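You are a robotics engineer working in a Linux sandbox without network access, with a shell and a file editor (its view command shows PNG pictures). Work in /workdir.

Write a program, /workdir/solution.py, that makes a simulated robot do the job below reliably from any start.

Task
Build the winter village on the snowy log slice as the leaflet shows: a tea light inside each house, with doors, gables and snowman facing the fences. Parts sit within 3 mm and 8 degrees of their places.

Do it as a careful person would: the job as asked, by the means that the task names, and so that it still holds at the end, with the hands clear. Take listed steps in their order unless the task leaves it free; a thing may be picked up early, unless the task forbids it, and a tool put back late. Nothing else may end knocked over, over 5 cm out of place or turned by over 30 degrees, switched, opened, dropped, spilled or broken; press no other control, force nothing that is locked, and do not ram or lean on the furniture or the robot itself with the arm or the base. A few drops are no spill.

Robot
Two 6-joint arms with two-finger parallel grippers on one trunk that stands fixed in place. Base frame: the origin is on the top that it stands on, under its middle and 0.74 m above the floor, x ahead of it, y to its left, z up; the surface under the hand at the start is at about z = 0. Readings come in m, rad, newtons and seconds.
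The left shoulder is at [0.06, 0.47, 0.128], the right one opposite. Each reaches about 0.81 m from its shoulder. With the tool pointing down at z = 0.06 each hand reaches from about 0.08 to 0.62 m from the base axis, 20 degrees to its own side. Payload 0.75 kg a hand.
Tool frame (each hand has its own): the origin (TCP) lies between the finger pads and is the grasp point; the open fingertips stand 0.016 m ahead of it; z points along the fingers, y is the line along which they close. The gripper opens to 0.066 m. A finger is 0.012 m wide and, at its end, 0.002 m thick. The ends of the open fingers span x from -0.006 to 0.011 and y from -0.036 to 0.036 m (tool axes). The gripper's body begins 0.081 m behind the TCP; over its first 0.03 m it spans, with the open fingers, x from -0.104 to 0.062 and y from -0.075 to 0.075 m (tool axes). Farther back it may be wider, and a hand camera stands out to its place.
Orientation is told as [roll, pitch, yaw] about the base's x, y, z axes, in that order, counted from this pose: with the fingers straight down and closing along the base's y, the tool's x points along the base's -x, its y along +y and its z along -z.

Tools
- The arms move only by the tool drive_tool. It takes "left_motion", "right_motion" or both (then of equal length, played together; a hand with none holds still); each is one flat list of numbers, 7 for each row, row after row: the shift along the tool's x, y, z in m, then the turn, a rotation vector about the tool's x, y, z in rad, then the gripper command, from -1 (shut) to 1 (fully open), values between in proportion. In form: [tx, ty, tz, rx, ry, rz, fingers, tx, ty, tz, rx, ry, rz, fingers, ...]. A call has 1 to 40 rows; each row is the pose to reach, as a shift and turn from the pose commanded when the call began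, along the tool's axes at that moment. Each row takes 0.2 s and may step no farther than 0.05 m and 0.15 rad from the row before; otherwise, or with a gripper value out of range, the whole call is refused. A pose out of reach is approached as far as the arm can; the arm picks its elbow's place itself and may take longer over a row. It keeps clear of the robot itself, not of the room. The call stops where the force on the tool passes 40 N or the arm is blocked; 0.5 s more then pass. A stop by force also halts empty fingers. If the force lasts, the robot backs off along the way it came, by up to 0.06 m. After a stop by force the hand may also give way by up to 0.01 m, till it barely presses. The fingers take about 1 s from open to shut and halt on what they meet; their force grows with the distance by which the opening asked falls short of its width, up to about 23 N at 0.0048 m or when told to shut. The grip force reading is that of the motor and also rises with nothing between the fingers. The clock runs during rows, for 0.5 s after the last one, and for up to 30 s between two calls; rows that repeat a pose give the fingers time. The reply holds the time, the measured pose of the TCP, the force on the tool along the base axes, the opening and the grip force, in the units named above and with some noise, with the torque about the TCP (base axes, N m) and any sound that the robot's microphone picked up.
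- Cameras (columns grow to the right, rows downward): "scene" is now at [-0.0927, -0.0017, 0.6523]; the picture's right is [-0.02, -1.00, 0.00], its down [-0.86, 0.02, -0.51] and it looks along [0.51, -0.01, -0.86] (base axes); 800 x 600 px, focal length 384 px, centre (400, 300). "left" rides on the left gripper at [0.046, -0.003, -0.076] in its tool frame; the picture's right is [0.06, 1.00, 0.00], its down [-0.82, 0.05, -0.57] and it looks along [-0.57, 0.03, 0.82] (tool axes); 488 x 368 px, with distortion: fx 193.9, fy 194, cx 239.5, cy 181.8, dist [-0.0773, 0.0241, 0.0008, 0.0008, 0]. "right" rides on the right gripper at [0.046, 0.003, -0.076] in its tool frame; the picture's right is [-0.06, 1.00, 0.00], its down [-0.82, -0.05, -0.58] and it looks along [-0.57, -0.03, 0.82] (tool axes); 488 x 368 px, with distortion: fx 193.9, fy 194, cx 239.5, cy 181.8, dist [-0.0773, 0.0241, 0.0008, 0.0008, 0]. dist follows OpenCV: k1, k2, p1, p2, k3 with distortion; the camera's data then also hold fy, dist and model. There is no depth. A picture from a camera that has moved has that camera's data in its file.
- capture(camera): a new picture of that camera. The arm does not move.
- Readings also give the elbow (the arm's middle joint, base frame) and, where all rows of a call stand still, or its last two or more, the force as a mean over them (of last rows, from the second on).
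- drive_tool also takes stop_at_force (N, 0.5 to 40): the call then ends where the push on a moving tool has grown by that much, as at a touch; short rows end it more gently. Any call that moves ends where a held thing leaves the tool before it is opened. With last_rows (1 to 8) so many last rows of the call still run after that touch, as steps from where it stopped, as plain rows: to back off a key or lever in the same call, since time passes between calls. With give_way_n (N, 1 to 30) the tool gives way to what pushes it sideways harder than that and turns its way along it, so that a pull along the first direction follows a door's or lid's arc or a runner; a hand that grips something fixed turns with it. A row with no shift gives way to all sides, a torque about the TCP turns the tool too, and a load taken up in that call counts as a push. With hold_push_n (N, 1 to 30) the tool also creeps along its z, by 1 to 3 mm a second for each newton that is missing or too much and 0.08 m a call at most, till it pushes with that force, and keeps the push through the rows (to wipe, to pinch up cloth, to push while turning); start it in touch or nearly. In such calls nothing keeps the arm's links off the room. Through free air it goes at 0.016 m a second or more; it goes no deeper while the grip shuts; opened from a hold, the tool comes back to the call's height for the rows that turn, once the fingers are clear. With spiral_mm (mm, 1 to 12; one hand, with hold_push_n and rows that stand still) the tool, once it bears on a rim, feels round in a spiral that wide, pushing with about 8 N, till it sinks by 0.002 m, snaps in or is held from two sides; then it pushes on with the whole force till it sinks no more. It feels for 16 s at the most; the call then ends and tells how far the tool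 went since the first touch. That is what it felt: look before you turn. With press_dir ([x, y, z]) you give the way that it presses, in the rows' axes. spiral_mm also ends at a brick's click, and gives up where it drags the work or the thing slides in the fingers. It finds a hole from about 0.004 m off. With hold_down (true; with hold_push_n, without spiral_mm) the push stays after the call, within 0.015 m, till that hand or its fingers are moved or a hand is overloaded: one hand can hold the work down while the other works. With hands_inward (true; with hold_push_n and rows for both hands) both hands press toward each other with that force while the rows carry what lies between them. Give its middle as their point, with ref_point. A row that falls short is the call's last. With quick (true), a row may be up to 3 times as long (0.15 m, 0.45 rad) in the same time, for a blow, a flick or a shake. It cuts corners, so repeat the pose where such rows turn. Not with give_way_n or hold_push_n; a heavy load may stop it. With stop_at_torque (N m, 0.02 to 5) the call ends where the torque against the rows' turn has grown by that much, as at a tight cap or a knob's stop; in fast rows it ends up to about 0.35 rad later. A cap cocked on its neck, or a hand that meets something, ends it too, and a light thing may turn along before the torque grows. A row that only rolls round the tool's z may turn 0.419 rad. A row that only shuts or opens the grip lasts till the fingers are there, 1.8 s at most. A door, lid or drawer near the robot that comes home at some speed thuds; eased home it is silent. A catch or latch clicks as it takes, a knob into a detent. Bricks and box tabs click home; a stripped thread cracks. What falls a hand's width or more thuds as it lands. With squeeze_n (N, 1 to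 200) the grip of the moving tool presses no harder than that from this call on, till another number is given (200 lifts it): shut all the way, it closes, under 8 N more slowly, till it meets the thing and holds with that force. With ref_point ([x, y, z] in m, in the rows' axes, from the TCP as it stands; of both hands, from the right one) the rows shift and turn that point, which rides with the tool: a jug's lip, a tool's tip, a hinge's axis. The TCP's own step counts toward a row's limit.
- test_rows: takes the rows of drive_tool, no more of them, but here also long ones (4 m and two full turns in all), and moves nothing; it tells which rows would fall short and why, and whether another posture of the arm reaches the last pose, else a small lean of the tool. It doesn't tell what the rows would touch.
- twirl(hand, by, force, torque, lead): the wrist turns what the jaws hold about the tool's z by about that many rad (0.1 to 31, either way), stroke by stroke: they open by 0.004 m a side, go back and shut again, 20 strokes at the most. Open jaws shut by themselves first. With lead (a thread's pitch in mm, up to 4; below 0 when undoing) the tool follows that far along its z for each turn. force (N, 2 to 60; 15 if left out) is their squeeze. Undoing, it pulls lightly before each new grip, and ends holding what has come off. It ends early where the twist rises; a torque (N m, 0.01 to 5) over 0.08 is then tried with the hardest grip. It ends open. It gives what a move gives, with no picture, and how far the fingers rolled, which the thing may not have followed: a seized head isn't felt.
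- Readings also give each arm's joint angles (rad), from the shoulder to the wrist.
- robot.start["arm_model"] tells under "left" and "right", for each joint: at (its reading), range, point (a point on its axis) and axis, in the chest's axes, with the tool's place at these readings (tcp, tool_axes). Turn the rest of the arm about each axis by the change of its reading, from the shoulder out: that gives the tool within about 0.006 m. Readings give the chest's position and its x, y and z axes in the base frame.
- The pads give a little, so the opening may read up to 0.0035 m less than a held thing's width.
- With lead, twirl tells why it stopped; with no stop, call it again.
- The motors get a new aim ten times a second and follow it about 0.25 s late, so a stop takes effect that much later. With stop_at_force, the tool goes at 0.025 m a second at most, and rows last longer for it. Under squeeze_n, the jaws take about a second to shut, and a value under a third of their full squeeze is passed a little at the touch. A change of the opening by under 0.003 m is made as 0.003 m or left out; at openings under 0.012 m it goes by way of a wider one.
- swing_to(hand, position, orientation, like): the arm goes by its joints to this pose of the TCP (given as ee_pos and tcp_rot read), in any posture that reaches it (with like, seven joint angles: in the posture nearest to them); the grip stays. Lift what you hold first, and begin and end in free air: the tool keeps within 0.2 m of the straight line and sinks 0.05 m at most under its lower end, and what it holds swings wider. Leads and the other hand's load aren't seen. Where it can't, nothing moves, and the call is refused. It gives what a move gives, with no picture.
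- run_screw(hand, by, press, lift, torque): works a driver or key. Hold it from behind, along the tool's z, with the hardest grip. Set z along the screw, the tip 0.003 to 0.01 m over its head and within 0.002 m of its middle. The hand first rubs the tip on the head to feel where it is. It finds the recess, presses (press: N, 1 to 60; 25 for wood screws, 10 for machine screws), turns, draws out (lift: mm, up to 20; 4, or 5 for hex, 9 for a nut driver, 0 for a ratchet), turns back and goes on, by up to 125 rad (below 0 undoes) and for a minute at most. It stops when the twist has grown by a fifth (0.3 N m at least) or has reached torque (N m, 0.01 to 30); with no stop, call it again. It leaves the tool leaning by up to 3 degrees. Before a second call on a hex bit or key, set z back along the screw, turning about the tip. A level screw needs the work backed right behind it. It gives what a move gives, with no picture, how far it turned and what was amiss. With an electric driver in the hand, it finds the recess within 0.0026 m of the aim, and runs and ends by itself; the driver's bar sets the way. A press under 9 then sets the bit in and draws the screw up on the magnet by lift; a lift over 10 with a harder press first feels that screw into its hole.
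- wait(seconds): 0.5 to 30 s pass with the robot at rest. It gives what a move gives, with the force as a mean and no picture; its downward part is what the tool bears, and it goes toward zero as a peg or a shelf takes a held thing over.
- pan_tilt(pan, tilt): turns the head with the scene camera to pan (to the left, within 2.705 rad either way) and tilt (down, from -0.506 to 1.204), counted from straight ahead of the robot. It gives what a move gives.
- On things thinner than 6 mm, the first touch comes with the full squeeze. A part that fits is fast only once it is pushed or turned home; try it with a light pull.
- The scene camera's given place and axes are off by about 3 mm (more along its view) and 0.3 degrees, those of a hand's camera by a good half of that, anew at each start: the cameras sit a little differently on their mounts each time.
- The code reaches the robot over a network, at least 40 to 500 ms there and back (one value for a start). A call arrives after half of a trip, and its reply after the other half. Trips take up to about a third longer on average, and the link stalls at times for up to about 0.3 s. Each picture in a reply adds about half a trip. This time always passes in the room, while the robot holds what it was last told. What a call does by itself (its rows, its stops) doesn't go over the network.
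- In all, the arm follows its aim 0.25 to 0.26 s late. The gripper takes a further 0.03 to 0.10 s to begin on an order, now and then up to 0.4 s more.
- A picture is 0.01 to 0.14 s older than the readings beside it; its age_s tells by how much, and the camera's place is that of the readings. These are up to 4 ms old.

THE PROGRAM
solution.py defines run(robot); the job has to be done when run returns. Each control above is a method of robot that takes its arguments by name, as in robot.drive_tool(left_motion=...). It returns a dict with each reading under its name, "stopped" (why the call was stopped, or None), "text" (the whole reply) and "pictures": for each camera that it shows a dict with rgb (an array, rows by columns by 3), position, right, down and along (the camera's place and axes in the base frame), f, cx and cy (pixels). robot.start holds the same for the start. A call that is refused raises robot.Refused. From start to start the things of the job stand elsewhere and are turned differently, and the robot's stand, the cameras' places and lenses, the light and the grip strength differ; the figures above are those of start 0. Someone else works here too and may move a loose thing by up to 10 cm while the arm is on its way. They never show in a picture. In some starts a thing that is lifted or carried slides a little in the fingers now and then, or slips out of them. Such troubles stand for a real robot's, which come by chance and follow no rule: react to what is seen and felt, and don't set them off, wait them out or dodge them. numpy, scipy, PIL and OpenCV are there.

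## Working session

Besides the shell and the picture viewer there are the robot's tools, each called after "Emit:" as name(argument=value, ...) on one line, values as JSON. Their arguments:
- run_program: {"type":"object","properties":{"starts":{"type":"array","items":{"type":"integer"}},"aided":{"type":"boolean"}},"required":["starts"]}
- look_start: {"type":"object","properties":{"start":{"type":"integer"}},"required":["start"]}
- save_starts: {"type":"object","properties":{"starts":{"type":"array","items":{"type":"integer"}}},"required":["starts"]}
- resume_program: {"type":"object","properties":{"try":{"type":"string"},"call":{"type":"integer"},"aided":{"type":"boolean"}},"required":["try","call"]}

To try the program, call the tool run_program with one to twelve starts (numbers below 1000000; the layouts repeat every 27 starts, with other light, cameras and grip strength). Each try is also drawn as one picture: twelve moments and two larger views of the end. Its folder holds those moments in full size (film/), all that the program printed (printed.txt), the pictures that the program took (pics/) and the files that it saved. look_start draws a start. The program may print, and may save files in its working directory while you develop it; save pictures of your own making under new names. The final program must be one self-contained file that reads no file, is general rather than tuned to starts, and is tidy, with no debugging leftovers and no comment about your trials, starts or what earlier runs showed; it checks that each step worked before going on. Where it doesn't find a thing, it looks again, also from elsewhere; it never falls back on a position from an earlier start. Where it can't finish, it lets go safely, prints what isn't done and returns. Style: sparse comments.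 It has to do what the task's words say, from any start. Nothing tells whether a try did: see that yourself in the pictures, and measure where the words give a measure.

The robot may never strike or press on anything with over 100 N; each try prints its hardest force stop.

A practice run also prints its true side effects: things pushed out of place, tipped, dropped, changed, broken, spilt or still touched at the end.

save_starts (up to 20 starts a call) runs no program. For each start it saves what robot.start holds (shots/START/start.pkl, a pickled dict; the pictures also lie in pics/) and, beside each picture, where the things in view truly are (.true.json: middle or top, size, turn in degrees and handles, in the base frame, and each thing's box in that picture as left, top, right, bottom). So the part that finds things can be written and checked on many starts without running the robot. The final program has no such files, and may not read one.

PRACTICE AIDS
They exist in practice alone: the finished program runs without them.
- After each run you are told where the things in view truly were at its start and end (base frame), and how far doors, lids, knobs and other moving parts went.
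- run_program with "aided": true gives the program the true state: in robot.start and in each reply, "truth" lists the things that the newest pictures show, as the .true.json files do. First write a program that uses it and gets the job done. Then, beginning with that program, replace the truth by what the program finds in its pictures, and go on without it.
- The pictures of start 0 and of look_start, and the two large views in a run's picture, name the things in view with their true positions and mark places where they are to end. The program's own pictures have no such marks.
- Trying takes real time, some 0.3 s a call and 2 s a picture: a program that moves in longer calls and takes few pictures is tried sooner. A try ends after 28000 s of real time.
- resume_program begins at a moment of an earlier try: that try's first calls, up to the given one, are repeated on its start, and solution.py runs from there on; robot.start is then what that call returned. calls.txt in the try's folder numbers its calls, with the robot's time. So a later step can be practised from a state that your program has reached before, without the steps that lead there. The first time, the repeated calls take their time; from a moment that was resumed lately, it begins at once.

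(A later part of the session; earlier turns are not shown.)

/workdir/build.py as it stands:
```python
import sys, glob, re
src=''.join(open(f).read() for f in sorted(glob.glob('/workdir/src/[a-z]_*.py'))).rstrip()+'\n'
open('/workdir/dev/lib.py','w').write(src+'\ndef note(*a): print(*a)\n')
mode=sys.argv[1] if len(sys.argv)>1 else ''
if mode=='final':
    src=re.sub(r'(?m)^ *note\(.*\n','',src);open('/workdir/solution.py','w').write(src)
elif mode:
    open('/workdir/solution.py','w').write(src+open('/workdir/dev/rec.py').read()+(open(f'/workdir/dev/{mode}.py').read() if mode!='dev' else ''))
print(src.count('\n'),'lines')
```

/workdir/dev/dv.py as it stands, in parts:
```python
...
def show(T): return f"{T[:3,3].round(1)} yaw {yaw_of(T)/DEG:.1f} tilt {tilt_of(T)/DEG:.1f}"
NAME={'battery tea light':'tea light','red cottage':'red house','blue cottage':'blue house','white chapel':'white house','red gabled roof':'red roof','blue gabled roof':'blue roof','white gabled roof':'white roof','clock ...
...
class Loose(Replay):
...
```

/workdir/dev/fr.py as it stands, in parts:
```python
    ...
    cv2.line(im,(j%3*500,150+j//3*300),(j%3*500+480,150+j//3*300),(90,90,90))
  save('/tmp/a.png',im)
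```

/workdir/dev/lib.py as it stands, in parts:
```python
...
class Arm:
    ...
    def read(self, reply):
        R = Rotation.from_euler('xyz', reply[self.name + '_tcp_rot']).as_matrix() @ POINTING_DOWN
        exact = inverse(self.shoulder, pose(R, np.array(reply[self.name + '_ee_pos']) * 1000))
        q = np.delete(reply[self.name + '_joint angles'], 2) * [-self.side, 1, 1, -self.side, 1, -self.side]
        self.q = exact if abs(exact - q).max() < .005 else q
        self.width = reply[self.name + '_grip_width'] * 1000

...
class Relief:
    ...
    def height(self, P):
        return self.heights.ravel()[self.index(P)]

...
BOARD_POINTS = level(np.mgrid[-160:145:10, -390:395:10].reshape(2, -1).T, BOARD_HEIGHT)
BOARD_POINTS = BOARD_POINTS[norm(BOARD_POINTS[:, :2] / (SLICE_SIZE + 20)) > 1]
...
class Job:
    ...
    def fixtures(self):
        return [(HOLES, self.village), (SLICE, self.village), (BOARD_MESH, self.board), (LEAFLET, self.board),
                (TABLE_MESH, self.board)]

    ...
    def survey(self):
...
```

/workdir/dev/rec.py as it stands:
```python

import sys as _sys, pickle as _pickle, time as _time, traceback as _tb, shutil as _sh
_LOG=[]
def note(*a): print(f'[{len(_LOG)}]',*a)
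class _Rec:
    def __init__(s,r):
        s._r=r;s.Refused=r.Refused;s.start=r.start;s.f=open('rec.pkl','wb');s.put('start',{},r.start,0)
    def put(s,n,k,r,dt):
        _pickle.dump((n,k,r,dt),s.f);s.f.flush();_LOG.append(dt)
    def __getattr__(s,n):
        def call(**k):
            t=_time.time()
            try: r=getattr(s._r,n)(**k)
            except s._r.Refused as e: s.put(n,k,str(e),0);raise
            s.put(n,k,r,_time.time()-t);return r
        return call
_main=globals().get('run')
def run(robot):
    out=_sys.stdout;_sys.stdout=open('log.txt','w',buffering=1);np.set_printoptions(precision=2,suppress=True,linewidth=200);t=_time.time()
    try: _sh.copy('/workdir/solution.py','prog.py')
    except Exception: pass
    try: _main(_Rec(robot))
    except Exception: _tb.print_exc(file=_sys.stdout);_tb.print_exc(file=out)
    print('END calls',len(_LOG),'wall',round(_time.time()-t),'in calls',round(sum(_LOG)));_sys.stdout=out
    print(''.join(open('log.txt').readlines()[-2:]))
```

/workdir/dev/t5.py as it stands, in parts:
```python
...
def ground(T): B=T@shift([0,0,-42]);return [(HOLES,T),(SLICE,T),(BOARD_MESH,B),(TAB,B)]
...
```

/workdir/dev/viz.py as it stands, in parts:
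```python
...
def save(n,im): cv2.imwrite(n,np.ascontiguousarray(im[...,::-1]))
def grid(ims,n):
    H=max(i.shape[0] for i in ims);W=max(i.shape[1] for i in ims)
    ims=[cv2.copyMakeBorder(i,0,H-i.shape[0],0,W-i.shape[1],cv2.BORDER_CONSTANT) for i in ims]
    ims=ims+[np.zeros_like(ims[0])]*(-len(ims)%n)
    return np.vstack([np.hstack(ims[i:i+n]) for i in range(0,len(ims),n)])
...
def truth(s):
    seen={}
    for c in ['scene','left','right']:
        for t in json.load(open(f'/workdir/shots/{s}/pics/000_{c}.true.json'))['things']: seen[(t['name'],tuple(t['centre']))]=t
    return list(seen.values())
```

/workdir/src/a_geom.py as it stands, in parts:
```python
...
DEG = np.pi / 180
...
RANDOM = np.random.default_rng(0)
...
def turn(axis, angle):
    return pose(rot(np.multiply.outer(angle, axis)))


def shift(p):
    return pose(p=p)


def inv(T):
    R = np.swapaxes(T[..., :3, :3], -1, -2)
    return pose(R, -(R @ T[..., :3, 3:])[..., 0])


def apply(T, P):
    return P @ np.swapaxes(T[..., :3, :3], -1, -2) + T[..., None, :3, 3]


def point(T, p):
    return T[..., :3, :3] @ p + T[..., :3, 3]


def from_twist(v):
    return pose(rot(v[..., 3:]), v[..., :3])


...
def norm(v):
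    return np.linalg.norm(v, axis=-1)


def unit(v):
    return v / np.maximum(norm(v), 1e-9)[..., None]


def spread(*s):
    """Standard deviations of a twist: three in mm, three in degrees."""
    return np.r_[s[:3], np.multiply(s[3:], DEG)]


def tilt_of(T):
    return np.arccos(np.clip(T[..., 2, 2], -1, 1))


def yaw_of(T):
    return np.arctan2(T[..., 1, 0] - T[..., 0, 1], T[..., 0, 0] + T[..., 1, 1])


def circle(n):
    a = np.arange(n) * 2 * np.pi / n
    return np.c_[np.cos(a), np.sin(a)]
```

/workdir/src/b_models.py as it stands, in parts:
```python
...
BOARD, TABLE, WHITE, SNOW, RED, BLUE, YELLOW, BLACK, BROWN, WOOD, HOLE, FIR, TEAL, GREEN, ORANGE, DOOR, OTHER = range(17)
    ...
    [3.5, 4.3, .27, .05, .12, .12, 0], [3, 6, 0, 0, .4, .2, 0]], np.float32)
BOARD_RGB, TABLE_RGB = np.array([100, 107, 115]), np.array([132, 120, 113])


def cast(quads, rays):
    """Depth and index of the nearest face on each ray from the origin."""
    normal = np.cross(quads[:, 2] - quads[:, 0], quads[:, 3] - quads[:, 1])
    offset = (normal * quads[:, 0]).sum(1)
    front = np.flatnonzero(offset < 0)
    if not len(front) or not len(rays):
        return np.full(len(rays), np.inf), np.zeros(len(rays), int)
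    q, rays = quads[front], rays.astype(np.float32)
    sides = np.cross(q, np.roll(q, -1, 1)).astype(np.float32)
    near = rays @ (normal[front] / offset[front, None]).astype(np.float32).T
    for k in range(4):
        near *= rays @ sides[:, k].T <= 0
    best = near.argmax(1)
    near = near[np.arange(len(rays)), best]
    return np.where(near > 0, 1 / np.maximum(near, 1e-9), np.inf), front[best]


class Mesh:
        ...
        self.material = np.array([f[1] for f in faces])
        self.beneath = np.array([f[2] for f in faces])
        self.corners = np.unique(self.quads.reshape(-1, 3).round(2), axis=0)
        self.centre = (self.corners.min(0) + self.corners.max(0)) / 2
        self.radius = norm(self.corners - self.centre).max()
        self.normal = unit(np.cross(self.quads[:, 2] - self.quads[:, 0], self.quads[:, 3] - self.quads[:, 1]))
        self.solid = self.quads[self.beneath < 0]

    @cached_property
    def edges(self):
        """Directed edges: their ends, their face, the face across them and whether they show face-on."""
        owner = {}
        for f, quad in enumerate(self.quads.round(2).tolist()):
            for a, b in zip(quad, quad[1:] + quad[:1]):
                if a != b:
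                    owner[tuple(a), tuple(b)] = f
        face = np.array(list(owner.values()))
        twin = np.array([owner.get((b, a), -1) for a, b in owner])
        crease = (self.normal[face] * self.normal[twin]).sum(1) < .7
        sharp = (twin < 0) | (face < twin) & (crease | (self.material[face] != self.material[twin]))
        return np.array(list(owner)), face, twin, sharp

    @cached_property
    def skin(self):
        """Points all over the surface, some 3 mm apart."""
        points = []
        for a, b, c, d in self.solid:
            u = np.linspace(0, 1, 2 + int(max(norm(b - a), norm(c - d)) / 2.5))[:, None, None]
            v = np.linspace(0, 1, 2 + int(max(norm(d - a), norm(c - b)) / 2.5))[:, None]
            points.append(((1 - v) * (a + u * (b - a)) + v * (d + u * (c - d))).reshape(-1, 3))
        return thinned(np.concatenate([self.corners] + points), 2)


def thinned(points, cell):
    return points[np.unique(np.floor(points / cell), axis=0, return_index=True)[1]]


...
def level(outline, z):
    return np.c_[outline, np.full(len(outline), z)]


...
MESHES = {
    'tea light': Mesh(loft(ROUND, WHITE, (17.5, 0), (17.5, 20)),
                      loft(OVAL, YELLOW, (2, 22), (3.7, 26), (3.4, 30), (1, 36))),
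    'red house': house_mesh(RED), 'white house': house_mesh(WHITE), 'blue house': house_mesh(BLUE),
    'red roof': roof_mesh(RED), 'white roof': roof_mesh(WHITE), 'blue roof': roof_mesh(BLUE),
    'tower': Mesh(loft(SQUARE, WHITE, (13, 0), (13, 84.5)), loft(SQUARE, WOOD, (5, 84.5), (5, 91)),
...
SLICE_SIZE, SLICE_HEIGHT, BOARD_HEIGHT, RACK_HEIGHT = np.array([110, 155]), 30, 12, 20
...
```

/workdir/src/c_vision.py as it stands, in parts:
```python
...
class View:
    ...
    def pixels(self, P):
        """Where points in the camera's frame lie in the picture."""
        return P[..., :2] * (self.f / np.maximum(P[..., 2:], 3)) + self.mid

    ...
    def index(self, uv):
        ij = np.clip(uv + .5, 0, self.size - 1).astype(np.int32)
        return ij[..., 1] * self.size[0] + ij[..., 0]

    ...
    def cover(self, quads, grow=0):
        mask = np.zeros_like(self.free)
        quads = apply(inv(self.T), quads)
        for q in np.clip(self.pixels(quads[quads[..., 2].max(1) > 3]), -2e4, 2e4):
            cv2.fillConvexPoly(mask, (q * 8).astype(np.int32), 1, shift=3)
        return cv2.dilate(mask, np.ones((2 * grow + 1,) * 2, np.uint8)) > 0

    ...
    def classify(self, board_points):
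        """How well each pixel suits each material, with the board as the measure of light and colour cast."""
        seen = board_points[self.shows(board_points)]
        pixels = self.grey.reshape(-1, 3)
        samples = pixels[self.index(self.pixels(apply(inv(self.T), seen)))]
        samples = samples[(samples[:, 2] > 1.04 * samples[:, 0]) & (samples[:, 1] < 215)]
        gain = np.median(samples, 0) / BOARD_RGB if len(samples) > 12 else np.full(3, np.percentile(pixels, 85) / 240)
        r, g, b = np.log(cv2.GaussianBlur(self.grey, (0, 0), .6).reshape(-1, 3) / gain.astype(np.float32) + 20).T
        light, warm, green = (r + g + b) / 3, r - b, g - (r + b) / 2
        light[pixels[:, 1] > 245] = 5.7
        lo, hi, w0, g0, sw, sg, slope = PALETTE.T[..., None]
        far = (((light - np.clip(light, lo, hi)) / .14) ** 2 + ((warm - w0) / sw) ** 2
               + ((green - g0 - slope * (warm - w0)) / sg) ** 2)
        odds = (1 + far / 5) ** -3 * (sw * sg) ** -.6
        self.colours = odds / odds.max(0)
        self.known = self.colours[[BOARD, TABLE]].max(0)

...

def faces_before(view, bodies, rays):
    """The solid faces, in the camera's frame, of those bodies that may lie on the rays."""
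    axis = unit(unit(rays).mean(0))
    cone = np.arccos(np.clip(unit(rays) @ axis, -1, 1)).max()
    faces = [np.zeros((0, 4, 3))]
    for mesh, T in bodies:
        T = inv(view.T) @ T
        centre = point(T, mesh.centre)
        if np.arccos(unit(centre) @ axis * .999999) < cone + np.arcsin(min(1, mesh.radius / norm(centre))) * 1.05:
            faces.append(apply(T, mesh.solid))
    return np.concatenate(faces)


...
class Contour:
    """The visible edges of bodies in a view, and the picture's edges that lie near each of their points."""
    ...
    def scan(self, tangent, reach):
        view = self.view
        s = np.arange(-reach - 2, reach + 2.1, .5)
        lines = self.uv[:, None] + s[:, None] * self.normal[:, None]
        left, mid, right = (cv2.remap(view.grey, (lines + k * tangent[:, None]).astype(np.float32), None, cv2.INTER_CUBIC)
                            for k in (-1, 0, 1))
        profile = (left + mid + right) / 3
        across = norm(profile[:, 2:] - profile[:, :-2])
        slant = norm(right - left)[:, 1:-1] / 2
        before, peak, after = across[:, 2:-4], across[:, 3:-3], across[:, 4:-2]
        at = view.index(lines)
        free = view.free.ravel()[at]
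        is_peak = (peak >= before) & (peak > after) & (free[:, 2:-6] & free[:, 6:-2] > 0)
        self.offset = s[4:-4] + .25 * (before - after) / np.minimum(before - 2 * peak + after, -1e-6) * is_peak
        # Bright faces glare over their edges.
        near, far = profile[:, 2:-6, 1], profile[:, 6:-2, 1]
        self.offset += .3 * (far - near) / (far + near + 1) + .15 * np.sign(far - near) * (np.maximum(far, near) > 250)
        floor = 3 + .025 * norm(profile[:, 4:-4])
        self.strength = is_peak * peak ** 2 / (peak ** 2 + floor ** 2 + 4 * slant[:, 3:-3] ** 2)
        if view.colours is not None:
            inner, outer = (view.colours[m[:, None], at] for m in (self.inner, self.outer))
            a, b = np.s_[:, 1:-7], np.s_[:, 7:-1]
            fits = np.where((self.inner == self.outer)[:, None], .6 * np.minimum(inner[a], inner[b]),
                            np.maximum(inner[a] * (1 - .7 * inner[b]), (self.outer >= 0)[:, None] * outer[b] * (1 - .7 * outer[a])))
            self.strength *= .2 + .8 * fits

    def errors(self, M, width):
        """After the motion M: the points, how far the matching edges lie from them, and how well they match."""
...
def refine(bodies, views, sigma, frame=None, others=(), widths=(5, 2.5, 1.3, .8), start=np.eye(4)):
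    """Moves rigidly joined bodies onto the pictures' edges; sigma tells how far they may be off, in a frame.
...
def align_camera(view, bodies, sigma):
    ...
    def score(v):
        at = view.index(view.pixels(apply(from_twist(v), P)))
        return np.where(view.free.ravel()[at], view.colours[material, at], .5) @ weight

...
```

```bash
cd /workdir && python - <<'E'
import re
p='src/b_models.py';s=open(p).read()
s=s.replace('''def thinned(points, cell):''','''    @cached_property
    def looks(self):
        """From each of the directions: evenly spread points that show, their materials and the area in view."""
        points, materials, areas = [], [], []
        for direction in DIRECTIONS:
            eye = shift(self.centre + 900 * direction) @ facing(-direction)
            quads = apply(inv(eye), self.quads)
            flat_view = (quads[..., :2] / quads[..., 2:]).reshape(-1, 2)
            rays = level(flat_view.min(0) + SCATTER * np.ptp(flat_view, axis=0), 1)
            depth, face = cast(quads, rays)
            hit = np.resize(np.flatnonzero(depth < np.inf), 72)
            points.append(apply(eye, rays[hit] * depth[hit, None]))
            materials.append(self.material[face[hit]])
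            areas.append((depth < np.inf).mean() * np.ptp(flat_view, axis=0).prod() * 900 ** 2)
        return np.float32(points), np.array(materials), np.array(areas)


def thinned(points, cell):''').replace('''2)


    @cached_property
    def looks''','''2)

    @cached_property
    def looks''')
s=s.replace('''def cast(quads''','''SCATTER = np.arange(1, 301)[:, None] * [.7548777, .5698403] % 1
DIRECTIONS = (turn(Z, np.arange(140) * 2.399963) @ turn(Y, np.arccos(np.linspace(.993, -.993, 140))))[:, :3, 2]


def cast(quads''').replace('''[132, 120, 113])


SCATTER''','''[132, 120, 113])
SCATTER''')
open(p,'w').write(s)
p='src/a_geom.py';s=open(p).read()
s=s.replace('''def circle(n):''','''def facing(direction):
    """The least turn that takes z to this direction."""
    return turn(unit(np.cross(Z, direction) + 1e-8 * X), np.arccos(np.clip(direction[2], -1, 1)))


def circle(n):''')
open(p,'w').write(s)
p='src/c_vision.py';s=open(p).read()
a=s.index("        self.colours = odds / odds.max(0)");b=s.index("def faces_before")
s=s[:a]+'''        self.colours = (255 * odds / odds.max(0)).astype(np.uint8)
        self.known = self.colours[[BOARD, TABLE]].max(0)
        self.depth = np.where(self.free.ravel(), 5000, -5000).astype(np.int16)

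    def suits(self, material, at):
        return self.colours[material, at] * np.float32(1 / 255)

    def trace(self, mesh, T, at):
        """The depth and the face of a body at these pixels."""
        return cast(apply(inv(self.T) @ T, mesh.quads), self.rays(np.c_[at % self.size[0], at // self.size[0]]))

    def explain(self, mesh, T):
        """Marks the pixels that this body accounts for, and what it hides."""
        at = np.flatnonzero(self.cover(apply(T, mesh.quads), 1))
        for part in np.array_split(at, 1 + len(at) // 8000):
            self.depth[part] = np.minimum(self.depth[part], self.trace(mesh, T, part)[0])
        self.known[at] = np.maximum(self.known[at], self.colours[:, at][np.unique(mesh.material)].max(0))


'''+s[b:]
s=s.replace("(view.colours[m[:, None], at] for m in","(view.suits(m[:, None], at) for m in").replace("view.colours[material, at], .5)","view.suits(material, at), .5)")
s=s.rstrip()+'''


# ---------------------------------------------------------------- finding things

def evidence(mesh, T, views, count=72):
    """For each pose: the area that the body would newly account for, and the area of it that is in view."""
    points, materials, areas = mesh.looks
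    gain, shown = np.zeros((2, len(T)))
    for view in views:
        C = np.float32(inv(view.T) @ T)
        centre = point(C, mesh.centre)
        i = np.flatnonzero((abs(view.pixels(centre) - view.mid) < .6 * view.size).all(1) & (centre[:, 2] > 30))
        look = (-(centre[i, None] @ C[i, :3, :3])[:, 0] @ DIRECTIONS.T).argmax(1)
        P = apply(C[i], points[look, :count])
        at = view.index(view.pixels(P))
        seen = view.depth[at] > P[..., 2] - 12
        weight = areas[look] * np.minimum(1, view.f * 1.6 / centre[i, 2])
        gain[i] += weight * (seen * (view.suits(materials[look, :count], at) - view.known[at] * np.float32(1 / 255))).mean(1)
        shown[i] += weight * seen.mean(1)
    return gain, shown


def occupied(views, spots):
    """Those of the spots where most views show something that is not yet accounted for."""
    odd, seen = np.zeros((2, len(spots)))
    for view in views:
        P = apply(inv(view.T), spots)
        at = view.index(view.pixels(P))
        shown = (view.depth[at] > P[:, 2]) & (P[:, 2] > 30)
        odd, seen = odd + shown * (view.known[at] < 128), seen + shown
    return spots[odd > .5 * seen + .2]


def search(mesh, views, spots, ground):
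    """The best poses of a body, bred from random ways to rest on the spots."""
    count = 3000
    lean = RANDOM.choice([0, 0, 0, 0, 20, 33, 90, 90, 103, 135, 180], count) * DEG
    spin = RANDOM.integers(0, 4, count) * np.pi / 2 + (lean < 1) * RANDOM.uniform(0, 2, count)
    T = (shift(RANDOM.choice(spots, count)) @ turn(Z, RANDOM.uniform(0, 2 * np.pi, count)) @ turn(Y, lean) @ turn(Z, spin)
         @ shift(-mesh.centre))
    P = apply(T, thinned(mesh.corners, 12))
    T[:, 2, 3] += (ground.height(P) - P[..., 2]).max(1) - 2
    for keep, step, detail in ((40, 1, 18), (28, .8, 24), (18, .6, 36), (12, .5, 36), (8, .4, 48), (5, .3, 72), (4, .2, 72),
                               (3, .12, 72), (3, 0, 72)):
        order = np.argsort(-evidence(mesh, T, views, detail)[0] * (1 + .04 * T[:, 2, 2] + .04 * (T[:, 2, 2] > .9999)))
        kinds = np.c_[point(T, mesh.centre)[:, :2] // 30, (1.4 * T[:, :3, 2]).round(), T[:, 2, 2] > .9999][order]
        T = T[order[np.sort(np.unique(kinds, axis=0, return_index=True)[1])[:keep]]]
        if step:
            T = np.tile(T, (max(20, 360 // keep), 1, 1))
            change = RANDOM.standard_normal((len(T), 6)) * spread(6, 6, 4, 14, 14, 30) * step
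            change *= RANDOM.random(change.shape) < [.7, .7, .5, .4, .4, .6]
            change[:keep] = 0
            centre = shift(point(T, mesh.centre))
            T = centre @ from_twist(change) @ inv(centre) @ T
    return T


def agreement(bodies, views, others=()):
    """The length of the bodies' edges that the views confirm, and the length that should show."""
    found = due = 1e-6
    for view in views:
        contour = Contour(view, bodies, list(others), 2)
        if len(contour.P):
            found, due = found + contour.span @ contour.errors(np.eye(4), .7)[3], due + contour.span.sum()
    return np.array([found, due])
'''+"\n\n"
open(p,'w').write(s)
E
python build.py
cat > dev/sv.py <<'E'
from dv import *
import os
def surveyed(run,fresh=False):
    """views + job of a recorded survey (poses cached)"""
    f=f'/tmp/sv_{run}.pkl';n=lib.note;lib.note=lambda *a:None
    if fresh or not os.path.exists(f):
        j=Job(Loose(run));V=j.survey();V=V or j.views
        for v in V: v.colours=v.known=v.depth=v.grey=None
        pickle.dump((V,j.village),open(f,'wb'))
    V,vil=pickle.load(open(f,'rb'));j=Job(Loose(run));j.village=vil;lib.note=n
    for v in V: v.grey=v.rgb.astype(np.float32);v.classify(apply(j.board,BOARD_POINTS))
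    return j,V
E
cat > dev/d1.py <<'E'
from sv import *
import sys
for s in map(int,sys.argv[1:]):
    j,V=surveyed(f'009_start{s}');t=time.time()
    for v in V:
        for m,T in j.fixtures()[:4]: v.explain(m,T)
    print('explain',time.time()-t)
    G=level(np.mgrid[70:660:4,-560:560:4].reshape(2,-1).T,0);G[:,2]=j.ground.height(G);G=G[(G[:,2]<45)&(np.hypot(G[:,0]-60,abs(G[:,1])-470)>108)]+[0,0,13]
    want=list(MESHES)+['tea light']*2+['green fir','fence'];best={};found=[]
    tr=[(NAME[x['name']],x) for x in truth(s) if x['name'] in NAME]
    spots=occupied(V,G);print(len(spots));ns=0
    while want:
        k=max(set(want),key=lambda k:best.get(k,(1e9,))[0]);m=MESHES[k]
        if k in best:
            g,sh=evidence(m,best[k][1][None],V)
        if k not in best or g[0]<.9*best[k][0] and best[k][0]>0:
            T=search(m,V,spots,j.ground);g=evidence(m,T,V)[0];best[k]=g[0],T[0];ns+=1;continue
        T0=best.pop(k)[1];want.remove(k);oth=found+j.fixtures()[1:3]
        T=refine([(m,T0)],V,spread(4,4,4,8,8,10),others=oth,widths=(3,2,1.3,.8))[0]@T0
        g2,sh=evidence(m,T[None],V);ag=agreement([(m,T)],V,oth);c=point(T,m.centre)
        c0=[x for n,x in tr if n==k];x=min(c0,key=lambda x:norm(np.array(x['centre'])*1e3-c)) if c0 else None
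        print(f'{k:12s} gain {g[0]:6.0f} {g2[0]:6.0f} q {g2[0]/sh[0]:.2f} edge {ag[0]/ag[1]:.2f} c {c.round()} tilt {tilt_of(T0)/DEG:.0f} {tilt_of(T)/DEG:.0f} yaw {yaw_of(T)/DEG:.0f}',x and f"err {c-np.array(x['centre'])*1e3} T{x['tilt']} y{(x['yaw']+270)%360-180}")
        found.append((m,T))
        for v in V: v.explain(m,T)
        spots=occupied(V,G)
    print('time',time.time()-t,ns);pickle.dump([(next(k for k in MESHES if MESHES[k] is m),T) for m,T in found],open(f'/tmp/found{s}.pkl','wb'))
E
cd dev && export OMP_NUM_THREADS=1 OPENBLAS_NUM_THREADS=1; python d1.py 0
```

```text
903 lines
explain 0.2531125545501709
6468
blue house   gain  15041  13759 q 0.67 edge 0.69 c [398. 388.  36.] tilt 1 0 yaw -28 err [0.33 0.79 0.72] T0 y-118.0
white roof   gain  14500  14378 q 0.76 edge 0.70 c [ 371. -247.   34.] tilt 0 1 yaw 0 err [ 0.44 -0.38  2.17] T0 y0.0
red house    gain  13368  12535 q 0.79 edge 0.70 c [499. 368.  33.] tilt 25 33 yaw -108 err [ 1.02 -0.25  0.98] T33 y-18.0
white house  gain  11928  11007 q 0.65 edge 0.73 c [300. 390.  36.] tilt 4 0 yaw -112 err [-0.44  1.02  1.03] T0 y-112.0
tower        gain  10370  10284 q 0.57 edge 0.71 c [375. 197.  56.] tilt 0 0 yaw 140 err [-0.03 -0.12 -2.03] T0 y-130.0
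green fir    gain   7839   7600 q 0.76 edge 0.56 c [310. 205.  57.] tilt 1 1 yaw -155 err [-0.13 -0.39  2.32] T0 y0.0
red roof     gain   7914   7309 q 0.79 edge 0.11 c [ 536. -255.  166.] tilt 71 74 yaw 83 err [ 66.95 164.81 140.44] T29 y162.0
blue roof    gain   8097   7612 q 0.75 edge 0.12 c [552. 262. 177.] tilt 60 63 yaw 31 err [245.34 680.86 151.44] T23 y-94.0
green fir    gain   5807   5577 q 0.68 edge 0.64 c [320. 275.  57.] tilt 0 0 yaw -119 err [-0.29  0.01  1.89] T0 y0.0
spire        gain   3493   3466 q 0.65 edge 0.59 c [ 282. -193.   42.] tilt 1 2 yaw 96 err [ 0.08 -0.02  1.32] T0 y6.0
tea light    gain   3387   3170 q 0.51 edge 0.70 c [125. 177.  17.] tilt 0 1 yaw -97 err [-0.68  0.4  -0.76] T0 y63.0
tea light    gain   3288   2905 q 0.53 edge 0.72 c [113. 343.  17.] tilt 0 3 yaw -123 err [-0.8   0.53 -0.54] T0 y169.0
tea light    gain   3418   3316 q 0.87 edge 0.16 c [581. 248. 257.] tilt 69 69 yaw -149 err [406.28 177.91 226.99] T0 y3.0
snowman      gain   2208   1637 q 0.48 edge 0.19 c [592. 226. 207.] tilt 27 18 yaw 77 None
teal fir     gain   2139   2112 q 0.52 edge 0.50 c [ 578. -295.   12.] tilt 103 107 yaw 163 err [ 0.18 -0.92 -0.27] T106 y174.0
fence        gain   2290    670 q 0.14 edge 0.37 c [ 211. -346.   25.] tilt 8 6 yaw 2 err [  0.51 -91.44  -3.55] T0 y0.0
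fence        gain   2307   1019 q 0.22 edge 0.40 c [ 210. -256.   24.] tilt 10 2 yaw 1 err [-0.02 -0.64 -4.73] T0 y0.0
lamp         gain    304    258 q 0.21 edge 0.16 c [646. 275.  40.] tilt 52 50 yaw -7 None
time 6.97732400894165 26
```

```bash
cd /workdir/dev && export OMP_NUM_THREADS=1 OPENBLAS_NUM_THREADS=1; cat > d2.py <<'E'
from sv import *
import sys
s=int(sys.argv[1]);j,V=surveyed(f'009_start{s}');ims=[]
for i in map(int,sys.argv[2:]):
    v=V[i]
    for m,T in j.fixtures()[:4]: v.explain(m,T)
    k=np.repeat(v.known.reshape(v.free.shape)[...,None],3,2);k[v.free==0]=(0,0,90)
    sl=np.s_[100:468,156:644] if i==0 else np.s_[::-1,::-1]
    ims.append(np.hstack([v.rgb[sl],k[sl]]))
save('/tmp/a.png',cv2.resize(grid(ims,2),None,fx=.8,fy=.8,interpolation=cv2.INTER_AREA))
E
python d2.py 0 0 4 5 12 13 15
```

```text
(no output)
```

View /tmp/a.png

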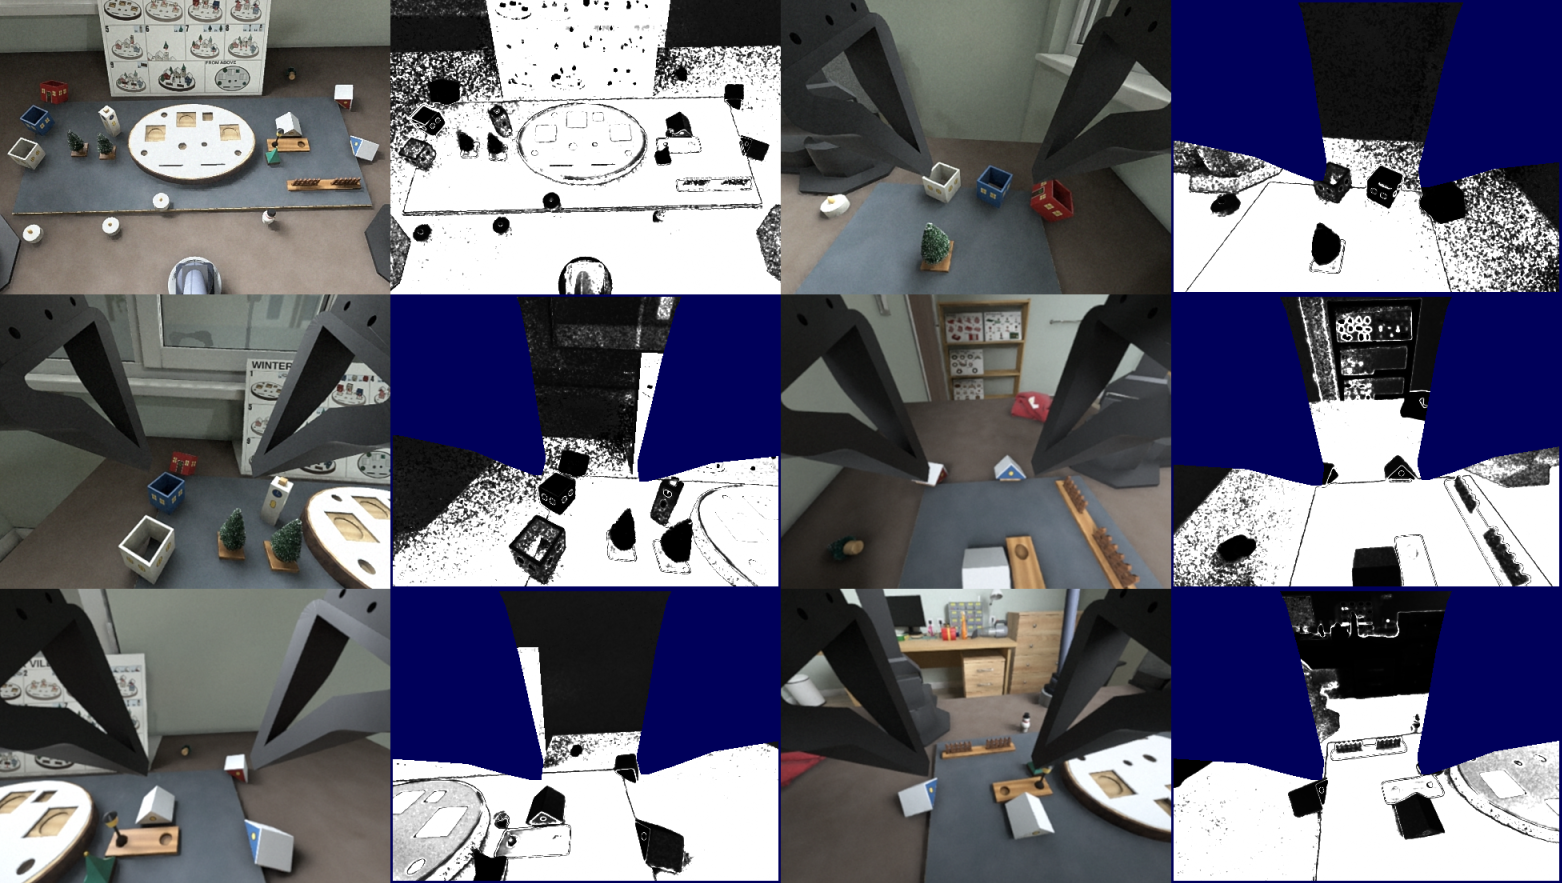

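```bash
cd /workdir && python - <<'E'
p='src/c_vision.py';s=open(p).read()
a=s.index("def search(");b=s.index("def agreement")
s=s[:a]+'''def search(mesh, views, spots, ground):
    """The best poses of a body, bred from random ways to rest on the spots."""
    count, feet = 3000, thinned(mesh.corners, 10)
    lean = RANDOM.choice([0, 0, 0, 0, 20, 33, 90, 90, 103, 135, 180], count) * DEG
    spin = RANDOM.integers(0, 4, count) * np.pi / 2 + (lean < 1) * RANDOM.uniform(0, 2, count)
    T = (shift(RANDOM.choice(spots, count) * [1, 1, -9]) @ turn(Z, RANDOM.uniform(0, 2 * np.pi, count)) @ turn(Y, lean)
         @ turn(Z, spin) @ shift(-mesh.centre))
    for keep, step, detail in ((40, 1, 18), (28, .8, 24), (18, .6, 36), (12, .5, 36), (8, .4, 48), (5, .3, 72), (4, .2, 72),
                               (3, .12, 72), (3, 0, 72)):
        P = apply(T, feet)
        floor = np.minimum(ground.height(P), BOARD_HEIGHT + SLICE_HEIGHT)
        sunk = (floor - P[..., 2]).max(1)
        T[:, 2, 3] += sunk - np.clip(sunk, -5, np.where(floor.max(1) > BOARD_HEIGHT, 10, 2))
        order = np.argsort(-evidence(mesh, T, views, detail)[0] * (1 + .04 * T[:, 2, 2] + .04 * (T[:, 2, 2] > .9999)))
        kinds = np.c_[point(T, mesh.centre)[:, :2] // 30, (1.4 * T[:, :3, 2]).round(), T[:, 2, 2] > .9999][order]
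        T = T[order[np.sort(np.unique(kinds, axis=0, return_index=True)[1])[:keep]]]
        if step:
            T = np.tile(T, (max(20, 360 // keep), 1, 1))
            change = RANDOM.standard_normal((len(T), 6)) * spread(6, 6, 4, 14, 14, 30) * step
            change *= RANDOM.random(change.shape) < [.7, .7, .5, .4, .4, .6]
            change[:keep] = 0
            centre = shift(point(T, mesh.centre))
            T = centre @ from_twist(change) @ inv(centre) @ T
    return T


'''+s[b:]
open(p,'w').write(s)
E
python build.py; cd dev; export OMP_NUM_THREADS=1 OPENBLAS_NUM_THREADS=1; sed -i "s/(x\['yaw'\]+270)%360-180/(x['yaw']+270)%360-180:.0f/" d1.py; (python d1.py 0 7 13 > /tmp/o1 & python d1.py 17 23 8 > /tmp/o2; wait); cat /tmp/o1 /tmp/o2 | cut -c1-125
```

```text
905 lines
explain 0.24471592903137207
6468
blue house   gain  14477  13759 q 0.67 edge 0.69 c [398. 388.  36.] tilt 0 0 yaw -28 err [0.33 0.8  0.73] T0 y-118
white roof   gain  14043  13439 q 0.73 edge 0.70 c [ 371. -247.   34.] tilt 1 1 yaw -180 err [ 0.44 -0.42  2.15] T0 y0
red house    gain  13477  12474 q 0.79 edge 0.70 c [499. 368.  33.] tilt 28 33 yaw -108 err [ 1.06 -0.24  0.92] T33 y-18
white house  gain  11614  10921 q 0.60 edge 0.67 c [300. 390.  36.] tilt 1 0 yaw 68 err [-0.45  1.04  1.03] T0 y-112
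tower        gain  10453   9792 q 0.56 edge 0.71 c [375. 197.  56.] tilt 1 0 yaw -41 err [-0.05 -0.08 -1.98] T0 y-130
red roof     gain   9238   8185 q 0.79 edge 0.18 c [662. 369.  64.] tilt 67 70 yaw -77 err [193.31 789.24  38.22] T29 y162
blue roof    gain   7807   6585 q 0.78 edge 0.19 c [ 659. -313.   57.] tilt 79 83 yaw -85 err [351.66 106.45  30.64] T23 y-94
green fir    gain   7644   7457 q 0.75 edge 0.56 c [310. 204.  58.] tilt 0 1 yaw 35 err [-0.11 -0.59  2.93] T0 y0
green fir    gain   5831   5498 q 0.69 edge 0.65 c [320. 275.  57.] tilt 0 1 yaw -97 err [-0.47  0.15  1.95] T0 y0
spire        gain   3719   3612 q 0.67 edge 0.59 c [ 282. -193.   42.] tilt 1 2 yaw -174 err [ 0.08 -0.03  1.34] T0 y6
tea light    gain   3341   3219 q 0.60 edge 0.73 c [113. 343.  17.] tilt 0 3 yaw -53 err [-0.83  0.52 -0.58] T0 y169
tea light    gain   3269   3225 q 0.53 edge 0.70 c [125. 177.  17.] tilt 0 1 yaw -3 err [-0.7   0.38 -0.82] T0 y63
tea light    gain   3027   2998 q 0.68 edge 0.71 c [174.  70.  29.] tilt 1 0 yaw -38 err [-0.52  0.04 -0.89] T0 y3
snowman      gain   2337   1939 q 0.46 edge 0.17 c [ 463. -424.   31.] tilt 148 139 yaw 99 None
teal fir     gain   2206   2071 q 0.52 edge 0.49 c [ 578. -295.   12.] tilt 110 108 yaw 158 err [ 0.09 -0.83 -0.37] T106 y174
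fence        gain   2170    822 q 0.14 edge 0.40 c [ 211. -256.   25.] tilt 5 6 yaw -179 err [ 0.86 -1.   -4.4 ] T0 y0
fence        gain   2023    847 q 0.22 edge 0.34 c [ 209. -347.   23.] tilt 13 5 yaw -176 err [ -0.88 -92.44  -6.1 ] T0 y0
lamp         gain    273    197 q 0.14 edge 0.08 c [657. 278.  39.] tilt 69 72 yaw -164 None
time 6.375484943389893 24
explain 0.24425244331359863
7291
blue house   gain  13607  13153 q 0.69 edge 0.68 c [320. 356.  36.] tilt 0 0 yaw -82 err [0.07 1.03 1.09] T0 y8
red house    gain  10966  11093 q 0.72 edge 0.64 c [474. 376.  36.] tilt 1 1 yaw -126 err [0.65 0.84 1.28] T0 y55
white house  gain  10357   9969 q 0.77 edge 0.17 c [656. 360.  72.] tilt 58 53 yaw -119 err [205.76 106.72  36.97] T0 y-159
white roof   gain  10208   9513 q 0.75 edge 0.62 c [ 384. -422.   29.] tilt 31 33 yaw -65 err [ 1.3  -2.4   1.66] T32 y-65
red roof     gain   8964   8944 q 0.75 edge 0.70 c [ 464. -372.   34.] tilt 0 1 yaw -109 err [ 1.01 -0.6   1.94] T0 y72
green fir    gain   8792   8490 q 0.77 edge 0.54 c [360. 208.  57.] tilt 0 0 yaw 4 err [ 0.04 -0.44  2.09] T0 y61
blue roof    gain   8726   9429 q 0.80 edge 0.64 c [ 289. -416.   29.] tilt 1 21 yaw -160 err [ 0.52 -0.87  1.87] T22 y22
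tower        gain   8344   8306 q 0.78 edge 0.12 c [ 656. -332.   90.] tilt 1 3 yaw 8 err [ 230.84 -527.2    32.05] T0 y0
green fir    gain   6502   6562 q 0.76 edge 0.57 c [270. 282.  57.] tilt 1 0 yaw 48 err [-1.05  0.05  1.58] T0 y68
spire        gain   5000   4900 q 0.63 edge 0.59 c [ 365. -189.   43.] tilt 1 0 yaw 114 err [ 0.26 -0.46  1.53] T0 y-66
tea light    gain   4541   4632 q 0.81 edge 0.64 c [146. 313.  25.] tilt 28 36 yaw 82 err [-0.19  0.57  0.81] T35 y-120
tea light    gain   3532   3332 q 0.78 edge 0.65 c [242. 382.  30.] tilt 0 2 yaw 179 err [-0.24  1.   -0.35] T0 y-110
tea light    gain   3521   3207 q 0.46 edge 0.29 c [425. 193.  35.] tilt 23 20 yaw -130 err [ 183.15 -187.53    4.84] T0 y-11
teal fir     gain   3103   3155 q 0.60 edge 0.56 c [ 326. -305.   44.] tilt 1 0 yaw -79 err [ 0.25 -1.04  0.84] T0 y161
snowman      gain   2843   2594 q 0.71 edge 0.11 c [ 657. -410.   46.] tilt 95 88 yaw -86 None
fence        gain   1145    926 q 0.19 edge 0.17 c [367. 559.   6.] tilt 87 88 yaw 143 err [157.23 813.51 -23.02] T0 y0
fence        gain   1114    796 q 0.15 edge 0.18 c [396. 513.  15.] tilt 77 84 yaw 30 err [185.61 767.51 -14.45] T0 y0
lamp         gain    293    254 q 0.17 edge 0.14 c [650. 286.  37.] tilt 95 101 yaw 125 None
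time 5.743036270141602 24
explain 0.24283599853515625
8235
white roof   gain  15464  15219 q 0.83 edge 0.71 c [ 391. -267.   34.] tilt 0 0 yaw 5 err [ 0.53 -0.46  2.02] T0 y-175
white house  gain  14961  14357 q 0.62 edge 0.72 c [387. 272.  36.] tilt 0 0 yaw -68 err [0.63 0.32 0.65] T0 y-68
red house    gain  14017  13813 q 0.80 edge 0.73 c [430. 378.  36.] tilt 0 0 yaw -14 err [0.48 0.86 0.89] T0 y-14
blue house   gain  12972  12718 q 0.74 edge 0.72 c [329. 413.  34.] tilt 20 18 yaw -135 err [-0.16  1.32  1.55] T19 y-133
red roof     gain  12941  12481 q 0.85 edge 0.71 c [ 421. -356.   34.] tilt 1 0 yaw 5 err [ 0.55 -0.7   2.24] T0 y5
tower        gain   8570   8327 q 0.57 edge 0.65 c [426. 195.  56.] tilt 0 0 yaw -90 err [ 0.55  0.3  -1.51] T0 y0
blue roof    gain   7767   6858 q 0.73 edge 0.67 c [ 270. -417.   28.] tilt 21 31 yaw -8 err [ 0.63 -1.49  0.86] T31 y-8
green fir    gain   6592   6556 q 0.73 edge 0.57 c [319. 275.  57.] tilt 0 1 yaw 110 err [-0.56  0.14  1.83] T0 y0
green fir    gain   6103   5548 q 0.78 edge 0.58 c [276. 212.  58.] tilt 0 0 yaw -16 err [-0.84 -0.07  2.57] T0 y-45
tea light    gain   5677   5571 q 0.85 edge 0.71 c [208. 208.  29.] tilt 1 1 yaw 52 err [-0.49  0.47 -0.69] T0 y-122
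spire        gain   4388   4292 q 0.58 edge 0.58 c [ 380. -200.   42.] tilt 0 0 yaw 115 err [ 0.29 -0.4   1.41] T0 y25
tea light    gain   3812   3531 q 0.76 edge 0.17 c [ 660. -331.   59.] tilt 34 42 yaw -140 err [ 514.09 -443.99   34.77] T37 
tea light    gain   3543   3653 q 0.89 edge 0.71 c [146. 113.  25.] tilt 10 40 yaw -84 err [ 0.41 -0.05  0.89] T37 y-86
snowman      gain   2676   2421 q 0.55 edge 0.12 c [654. 349.  55.] tilt 149 146 yaw -83 None
teal fir     gain   1829   1761 q 0.52 edge 0.48 c [ 566. -338.   13.] tilt 101 106 yaw -6 err [0.89 0.35 0.65] T106 y-14
fence        gain   2205    907 q 0.22 edge 0.36 c [ 208. -254.   18.] tilt 163 162 yaw 103 err [ -1.88   1.21 -11.17] T0 y0
fence        gain   1826    855 q 0.22 edge 0.33 c [ 209. -352.   24.] tilt 14 15 yaw -177 err [ -0.96 -96.54  -4.94] T0 y0
lamp         gain    385    292 q 0.30 edge 0.17 c [642. 243.  34.] tilt 80 82 yaw -32 None
time 6.243978023529053 25
explain 0.22453093528747559
9140
red house    gain  16968  14467 q 0.79 edge 0.75 c [403. 391.  36.] tilt 4 0 yaw -79 err [0.45 0.8  0.59] T0 y-79
white roof   gain  14916  14405 q 0.83 edge 0.74 c [ 421. -265.   34.] tilt 4 1 yaw -10 err [ 0.69 -0.46  2.  ] T0 y-10
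white house  gain  14086  13422 q 0.59 edge 0.72 c [394. 268.  36.] tilt 1 0 yaw -37 err [0.42 0.25 0.9 ] T0 y143
blue house   gain  12059  10883 q 0.62 edge 0.66 c [278. 312.  36.] tilt 1 0 yaw 65 err [-0.24  0.63  0.51] T0 y155
blue roof    gain  11208  10482 q 0.73 edge 0.68 c [ 271. -348.   34.] tilt 9 1 yaw 50 err [ 0.01 -0.23  2.09] T0 y-130
red roof     gain  10738  10298 q 0.70 edge 0.66 c [ 382. -412.   30.] tilt 18 25 yaw -25 err [ 0.71 -1.07  1.38] T26 y-27
tower        gain   9003   8680 q 0.58 edge 0.69 c [425. 195.  57.] tilt 1 1 yaw -90 err [ 0.39  0.37 -1.38] T0 y0
tea light    gain   5392   5301 q 0.82 edge 0.68 c [144. 263.  23.] tilt 26 28 yaw -161 err [ 0.77  0.02 -0.51] T28 y139
green fir    gain   5173   4851 q 0.67 edge 0.57 c [279. 217.  57.] tilt 0 0 yaw -57 err [-0.6  -0.6   1.71] T0 y33
tea light    gain   4473   4321 q 0.79 edge 0.70 c [223. 384.  29.] tilt 0 2 yaw 17 err [-0.29  0.73 -0.64] T0 y30
tea light    gain   4299   4131 q 0.82 edge 0.71 c [163.  78.  29.] tilt 0 1 yaw -3 err [-0.37  0.03 -0.8 ] T0 y106
teal fir     gain   3856   3828 q 0.64 edge 0.60 c [ 347. -317.   44.] tilt 1 1 yaw 132 err [ 0.34 -0.68  0.86] T0 y-43
spire        gain   3749   3739 q 0.60 edge 0.60 c [ 430. -185.   42.] tilt 1 0 yaw -69 err [ 0.21 -0.14  1.33] T0 y20
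snowman      gain   3223   3129 q 0.73 edge 0.14 c [ 660. -353.   48.] tilt 91 90 yaw 163 None
green fir    gain   2553   2499 q 0.70 edge 0.13 c [660. 271.  59.] tilt 0 2 yaw 99 err [59.93 31.   45.47] T104 y-179
fence        gain   2304    910 q 0.22 edge 0.38 c [ 210. -346.   23.] tilt 11 1 yaw 1 err [ -0.27 -90.94  -6.44] T0 y0
fence        gain   2216   1119 q 0.23 edge 0.39 c [ 210. -255.   25.] tilt 11 4 yaw 4 err [-0.03 -0.43 -4.28] T0 y0
lamp         gain    291    139 q 0.10 edge 0.12 c [598. 242.  38.] tilt 27 30 yaw 135 None
time 6.238324165344238 22
explain 0.23009586334228516
8944
red house    gain  16398  15979 q 0.80 edge 0.72 c [393. 356.  36.] tilt 0 0 yaw -73 err [0.61 0.65 0.74] T0 y107
blue house   gain  13414  12153 q 0.69 edge 0.69 c [304. 375.  36.] tilt 5 0 yaw -37 err [0.02 0.87 0.84] T0 y-37
white roof   gain  11991  11777 q 0.82 edge 0.69 c [ 455. -261.   35.] tilt 0 1 yaw 144 err [ 0.41 -0.22  2.59] T0 y144
blue roof    gain  11148  10158 q 0.65 edge 0.67 c [ 320. -355.   34.] tilt 5 1 yaw 80 err [ 0.21 -0.43  2.07] T0 y80
white house  gain  10251   9934 q 0.74 edge 0.09 c [ 656. -348.   71.] tilt 17 17 yaw -160 err [ 122.5  -655.43   46.96] T90 
red roof     gain   8336   7325 q 0.71 edge 0.19 c [657. 341.  67.] tilt 60 53 yaw -171 err [239.54 760.79  40.49] T32 y-65
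green fir    gain   6827   6594 q 0.74 edge 0.52 c [310. 205.  58.] tilt 1 3 yaw -61 err [-0.2   0.12  3.15] T0 y0
tower        gain   6482   5937 q 0.63 edge 0.10 c [674. 394.  81.] tilt 30 30 yaw -110 err [230.79 207.61  22.52] T0 y75
green fir    gain   5908   5498 q 0.74 edge 0.60 c [292. 260.  57.] tilt 0 1 yaw -167 err [-0.52  0.01  1.8 ] T0 y-85
tea light    gain   5411   5015 q 0.78 edge 0.73 c [161. 218.  30.] tilt 1 1 yaw 67 err [-0.33  0.23 -0.47] T0 y118
spire        gain   3973   3900 q 0.59 edge 0.59 c [ 430. -185.   42.] tilt 1 0 yaw -70 err [ 0.   -0.48  1.37] T0 y20
tea light    gain   3975   3936 q 0.66 edge 0.72 c [134. 335.  17.] tilt 1 2 yaw 133 err [-0.77  0.46 -1.08] T0 y-153
tea light    gain   3567   3893 q 0.78 edge 0.69 c [143. 160.  24.] tilt 6 27 yaw -40 err [ 0.15  0.68 -0.21] T27 y154
teal fir     gain   2531   2449 q 0.57 edge 0.55 c [ 456. -335.   44.] tilt 0 1 yaw 127 err [-0.14 -0.42  1.46] T0 y-107
fence        gain   2350    896 q 0.15 edge 0.37 c [ 211. -258.   23.] tilt 7 7 yaw -179 err [ 1.34 -2.7  -5.53] T0 y0
snowman      gain   2124   1973 q 0.40 edge 0.16 c [533. 307.  34.] tilt 135 130 yaw -164 None
fence        gain   1883    887 q 0.21 edge 0.33 c [ 210. -344.   24.] tilt 18 12 yaw -179 err [ -0.33 -89.34  -5.38] T0 y0
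lamp         gain    272    240 q 0.24 edge 0.14 c [644. 249.  37.] tilt 89 88 yaw 94 None
time 6.203678131103516 26
explain 0.24026179313659668
5166
red house    gain  13971  13180 q 0.83 edge 0.76 c [496. 351.  32.] tilt 12 17 yaw -120 err [0.96 0.16 0.27] T17 y-122
blue house   gain  13517  13451 q 0.66 edge 0.67 c [353. 358.  36.] tilt 0 0 yaw 77 err [0.29 0.83 0.75] T0 y167
white roof   gain  11878  12013 q 0.81 edge 0.71 c [ 480. -264.   34.] tilt 1 1 yaw 127 err [ 0.57 -0.38  2.38] T0 y-54
white house  gain  11035   9926 q 0.82 edge 0.08 c [670. 334.  62.] tilt 12 25 yaw -106 err [167.51  83.32  32.  ] T21 y-79
blue roof    gain  10735   9869 q 0.67 edge 0.71 c [ 274. -367.   34.] tilt 0 0 yaw -137 err [ 0.28 -0.75  1.94] T0 y-137
green fir    gain   8650   8420 q 0.77 edge 0.61 c [360. 203.  57.] tilt 1 1 yaw -57 err [-0.22 -0.16  1.83] T0 y-172
red roof     gain   8442   8066 q 0.69 edge 0.72 c [ 464. -368.   34.] tilt 1 1 yaw -49 err [ 0.39 -0.85  2.13] T0 y132
tower        gain   7230   7332 q 0.79 edge 0.12 c [671. 398.  84.] tilt 18 19 yaw -103 err [245.75 203.19  25.98] T0 y0
green fir    gain   6347   6106 q 0.74 edge 0.61 c [288. 282.  57.] tilt 0 1 yaw -137 err [-0.69  0.02  1.58] T0 y-14
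spire        gain   4081   3984 q 0.57 edge 0.61 c [ 397. -201.   42.] tilt 0 1 yaw -14 err [ 0.18 -0.35  1.18] T0 y76
tea light    gain   3633   3577 q 0.57 edge 0.73 c [178. 279.  29.] tilt 0 2 yaw 165 err [-0.44  0.37 -1.13] T0 y-101
tea light    gain   3418   3220 q 0.48 edge 0.36 c [425. 196.  35.] tilt 1 5 yaw -19 err [246.64 -83.1    5.18] T0 y-101
tea light    gain   3168   3119 q 0.56 edge 0.27 c [486. 245.  39.] tilt 39 41 yaw -44 err [ 221.57 -188.08   21.56] T90 y-91
teal fir     gain   3028   2971 q 0.54 edge 0.52 c [ 320. -271.   44.] tilt 0 0 yaw 62 err [ 0.23 -1.11  1.35] T0 y0
fence        gain   2433    369 q 0.09 edge 0.35 c [ 211. -348.   25.] tilt 8 13 yaw 3 err [  0.99 -93.41  -4.04] T0 y0
fence        gain   2395    392 q 0.07 edge 0.38 c [ 212. -257.   18.] tilt 172 169 yaw -32 err [  2.22  -1.58 -10.83] T0 y0
snowman      gain   2934   2649 q 0.67 edge 0.05 c [418. 586.  27.] tilt 160 157 yaw 74 None
lamp         gain    386    285 q 0.21 edge 0.16 c [650. 277.  34.] tilt 95 101 yaw -122 None
time 6.328251838684082 25
```

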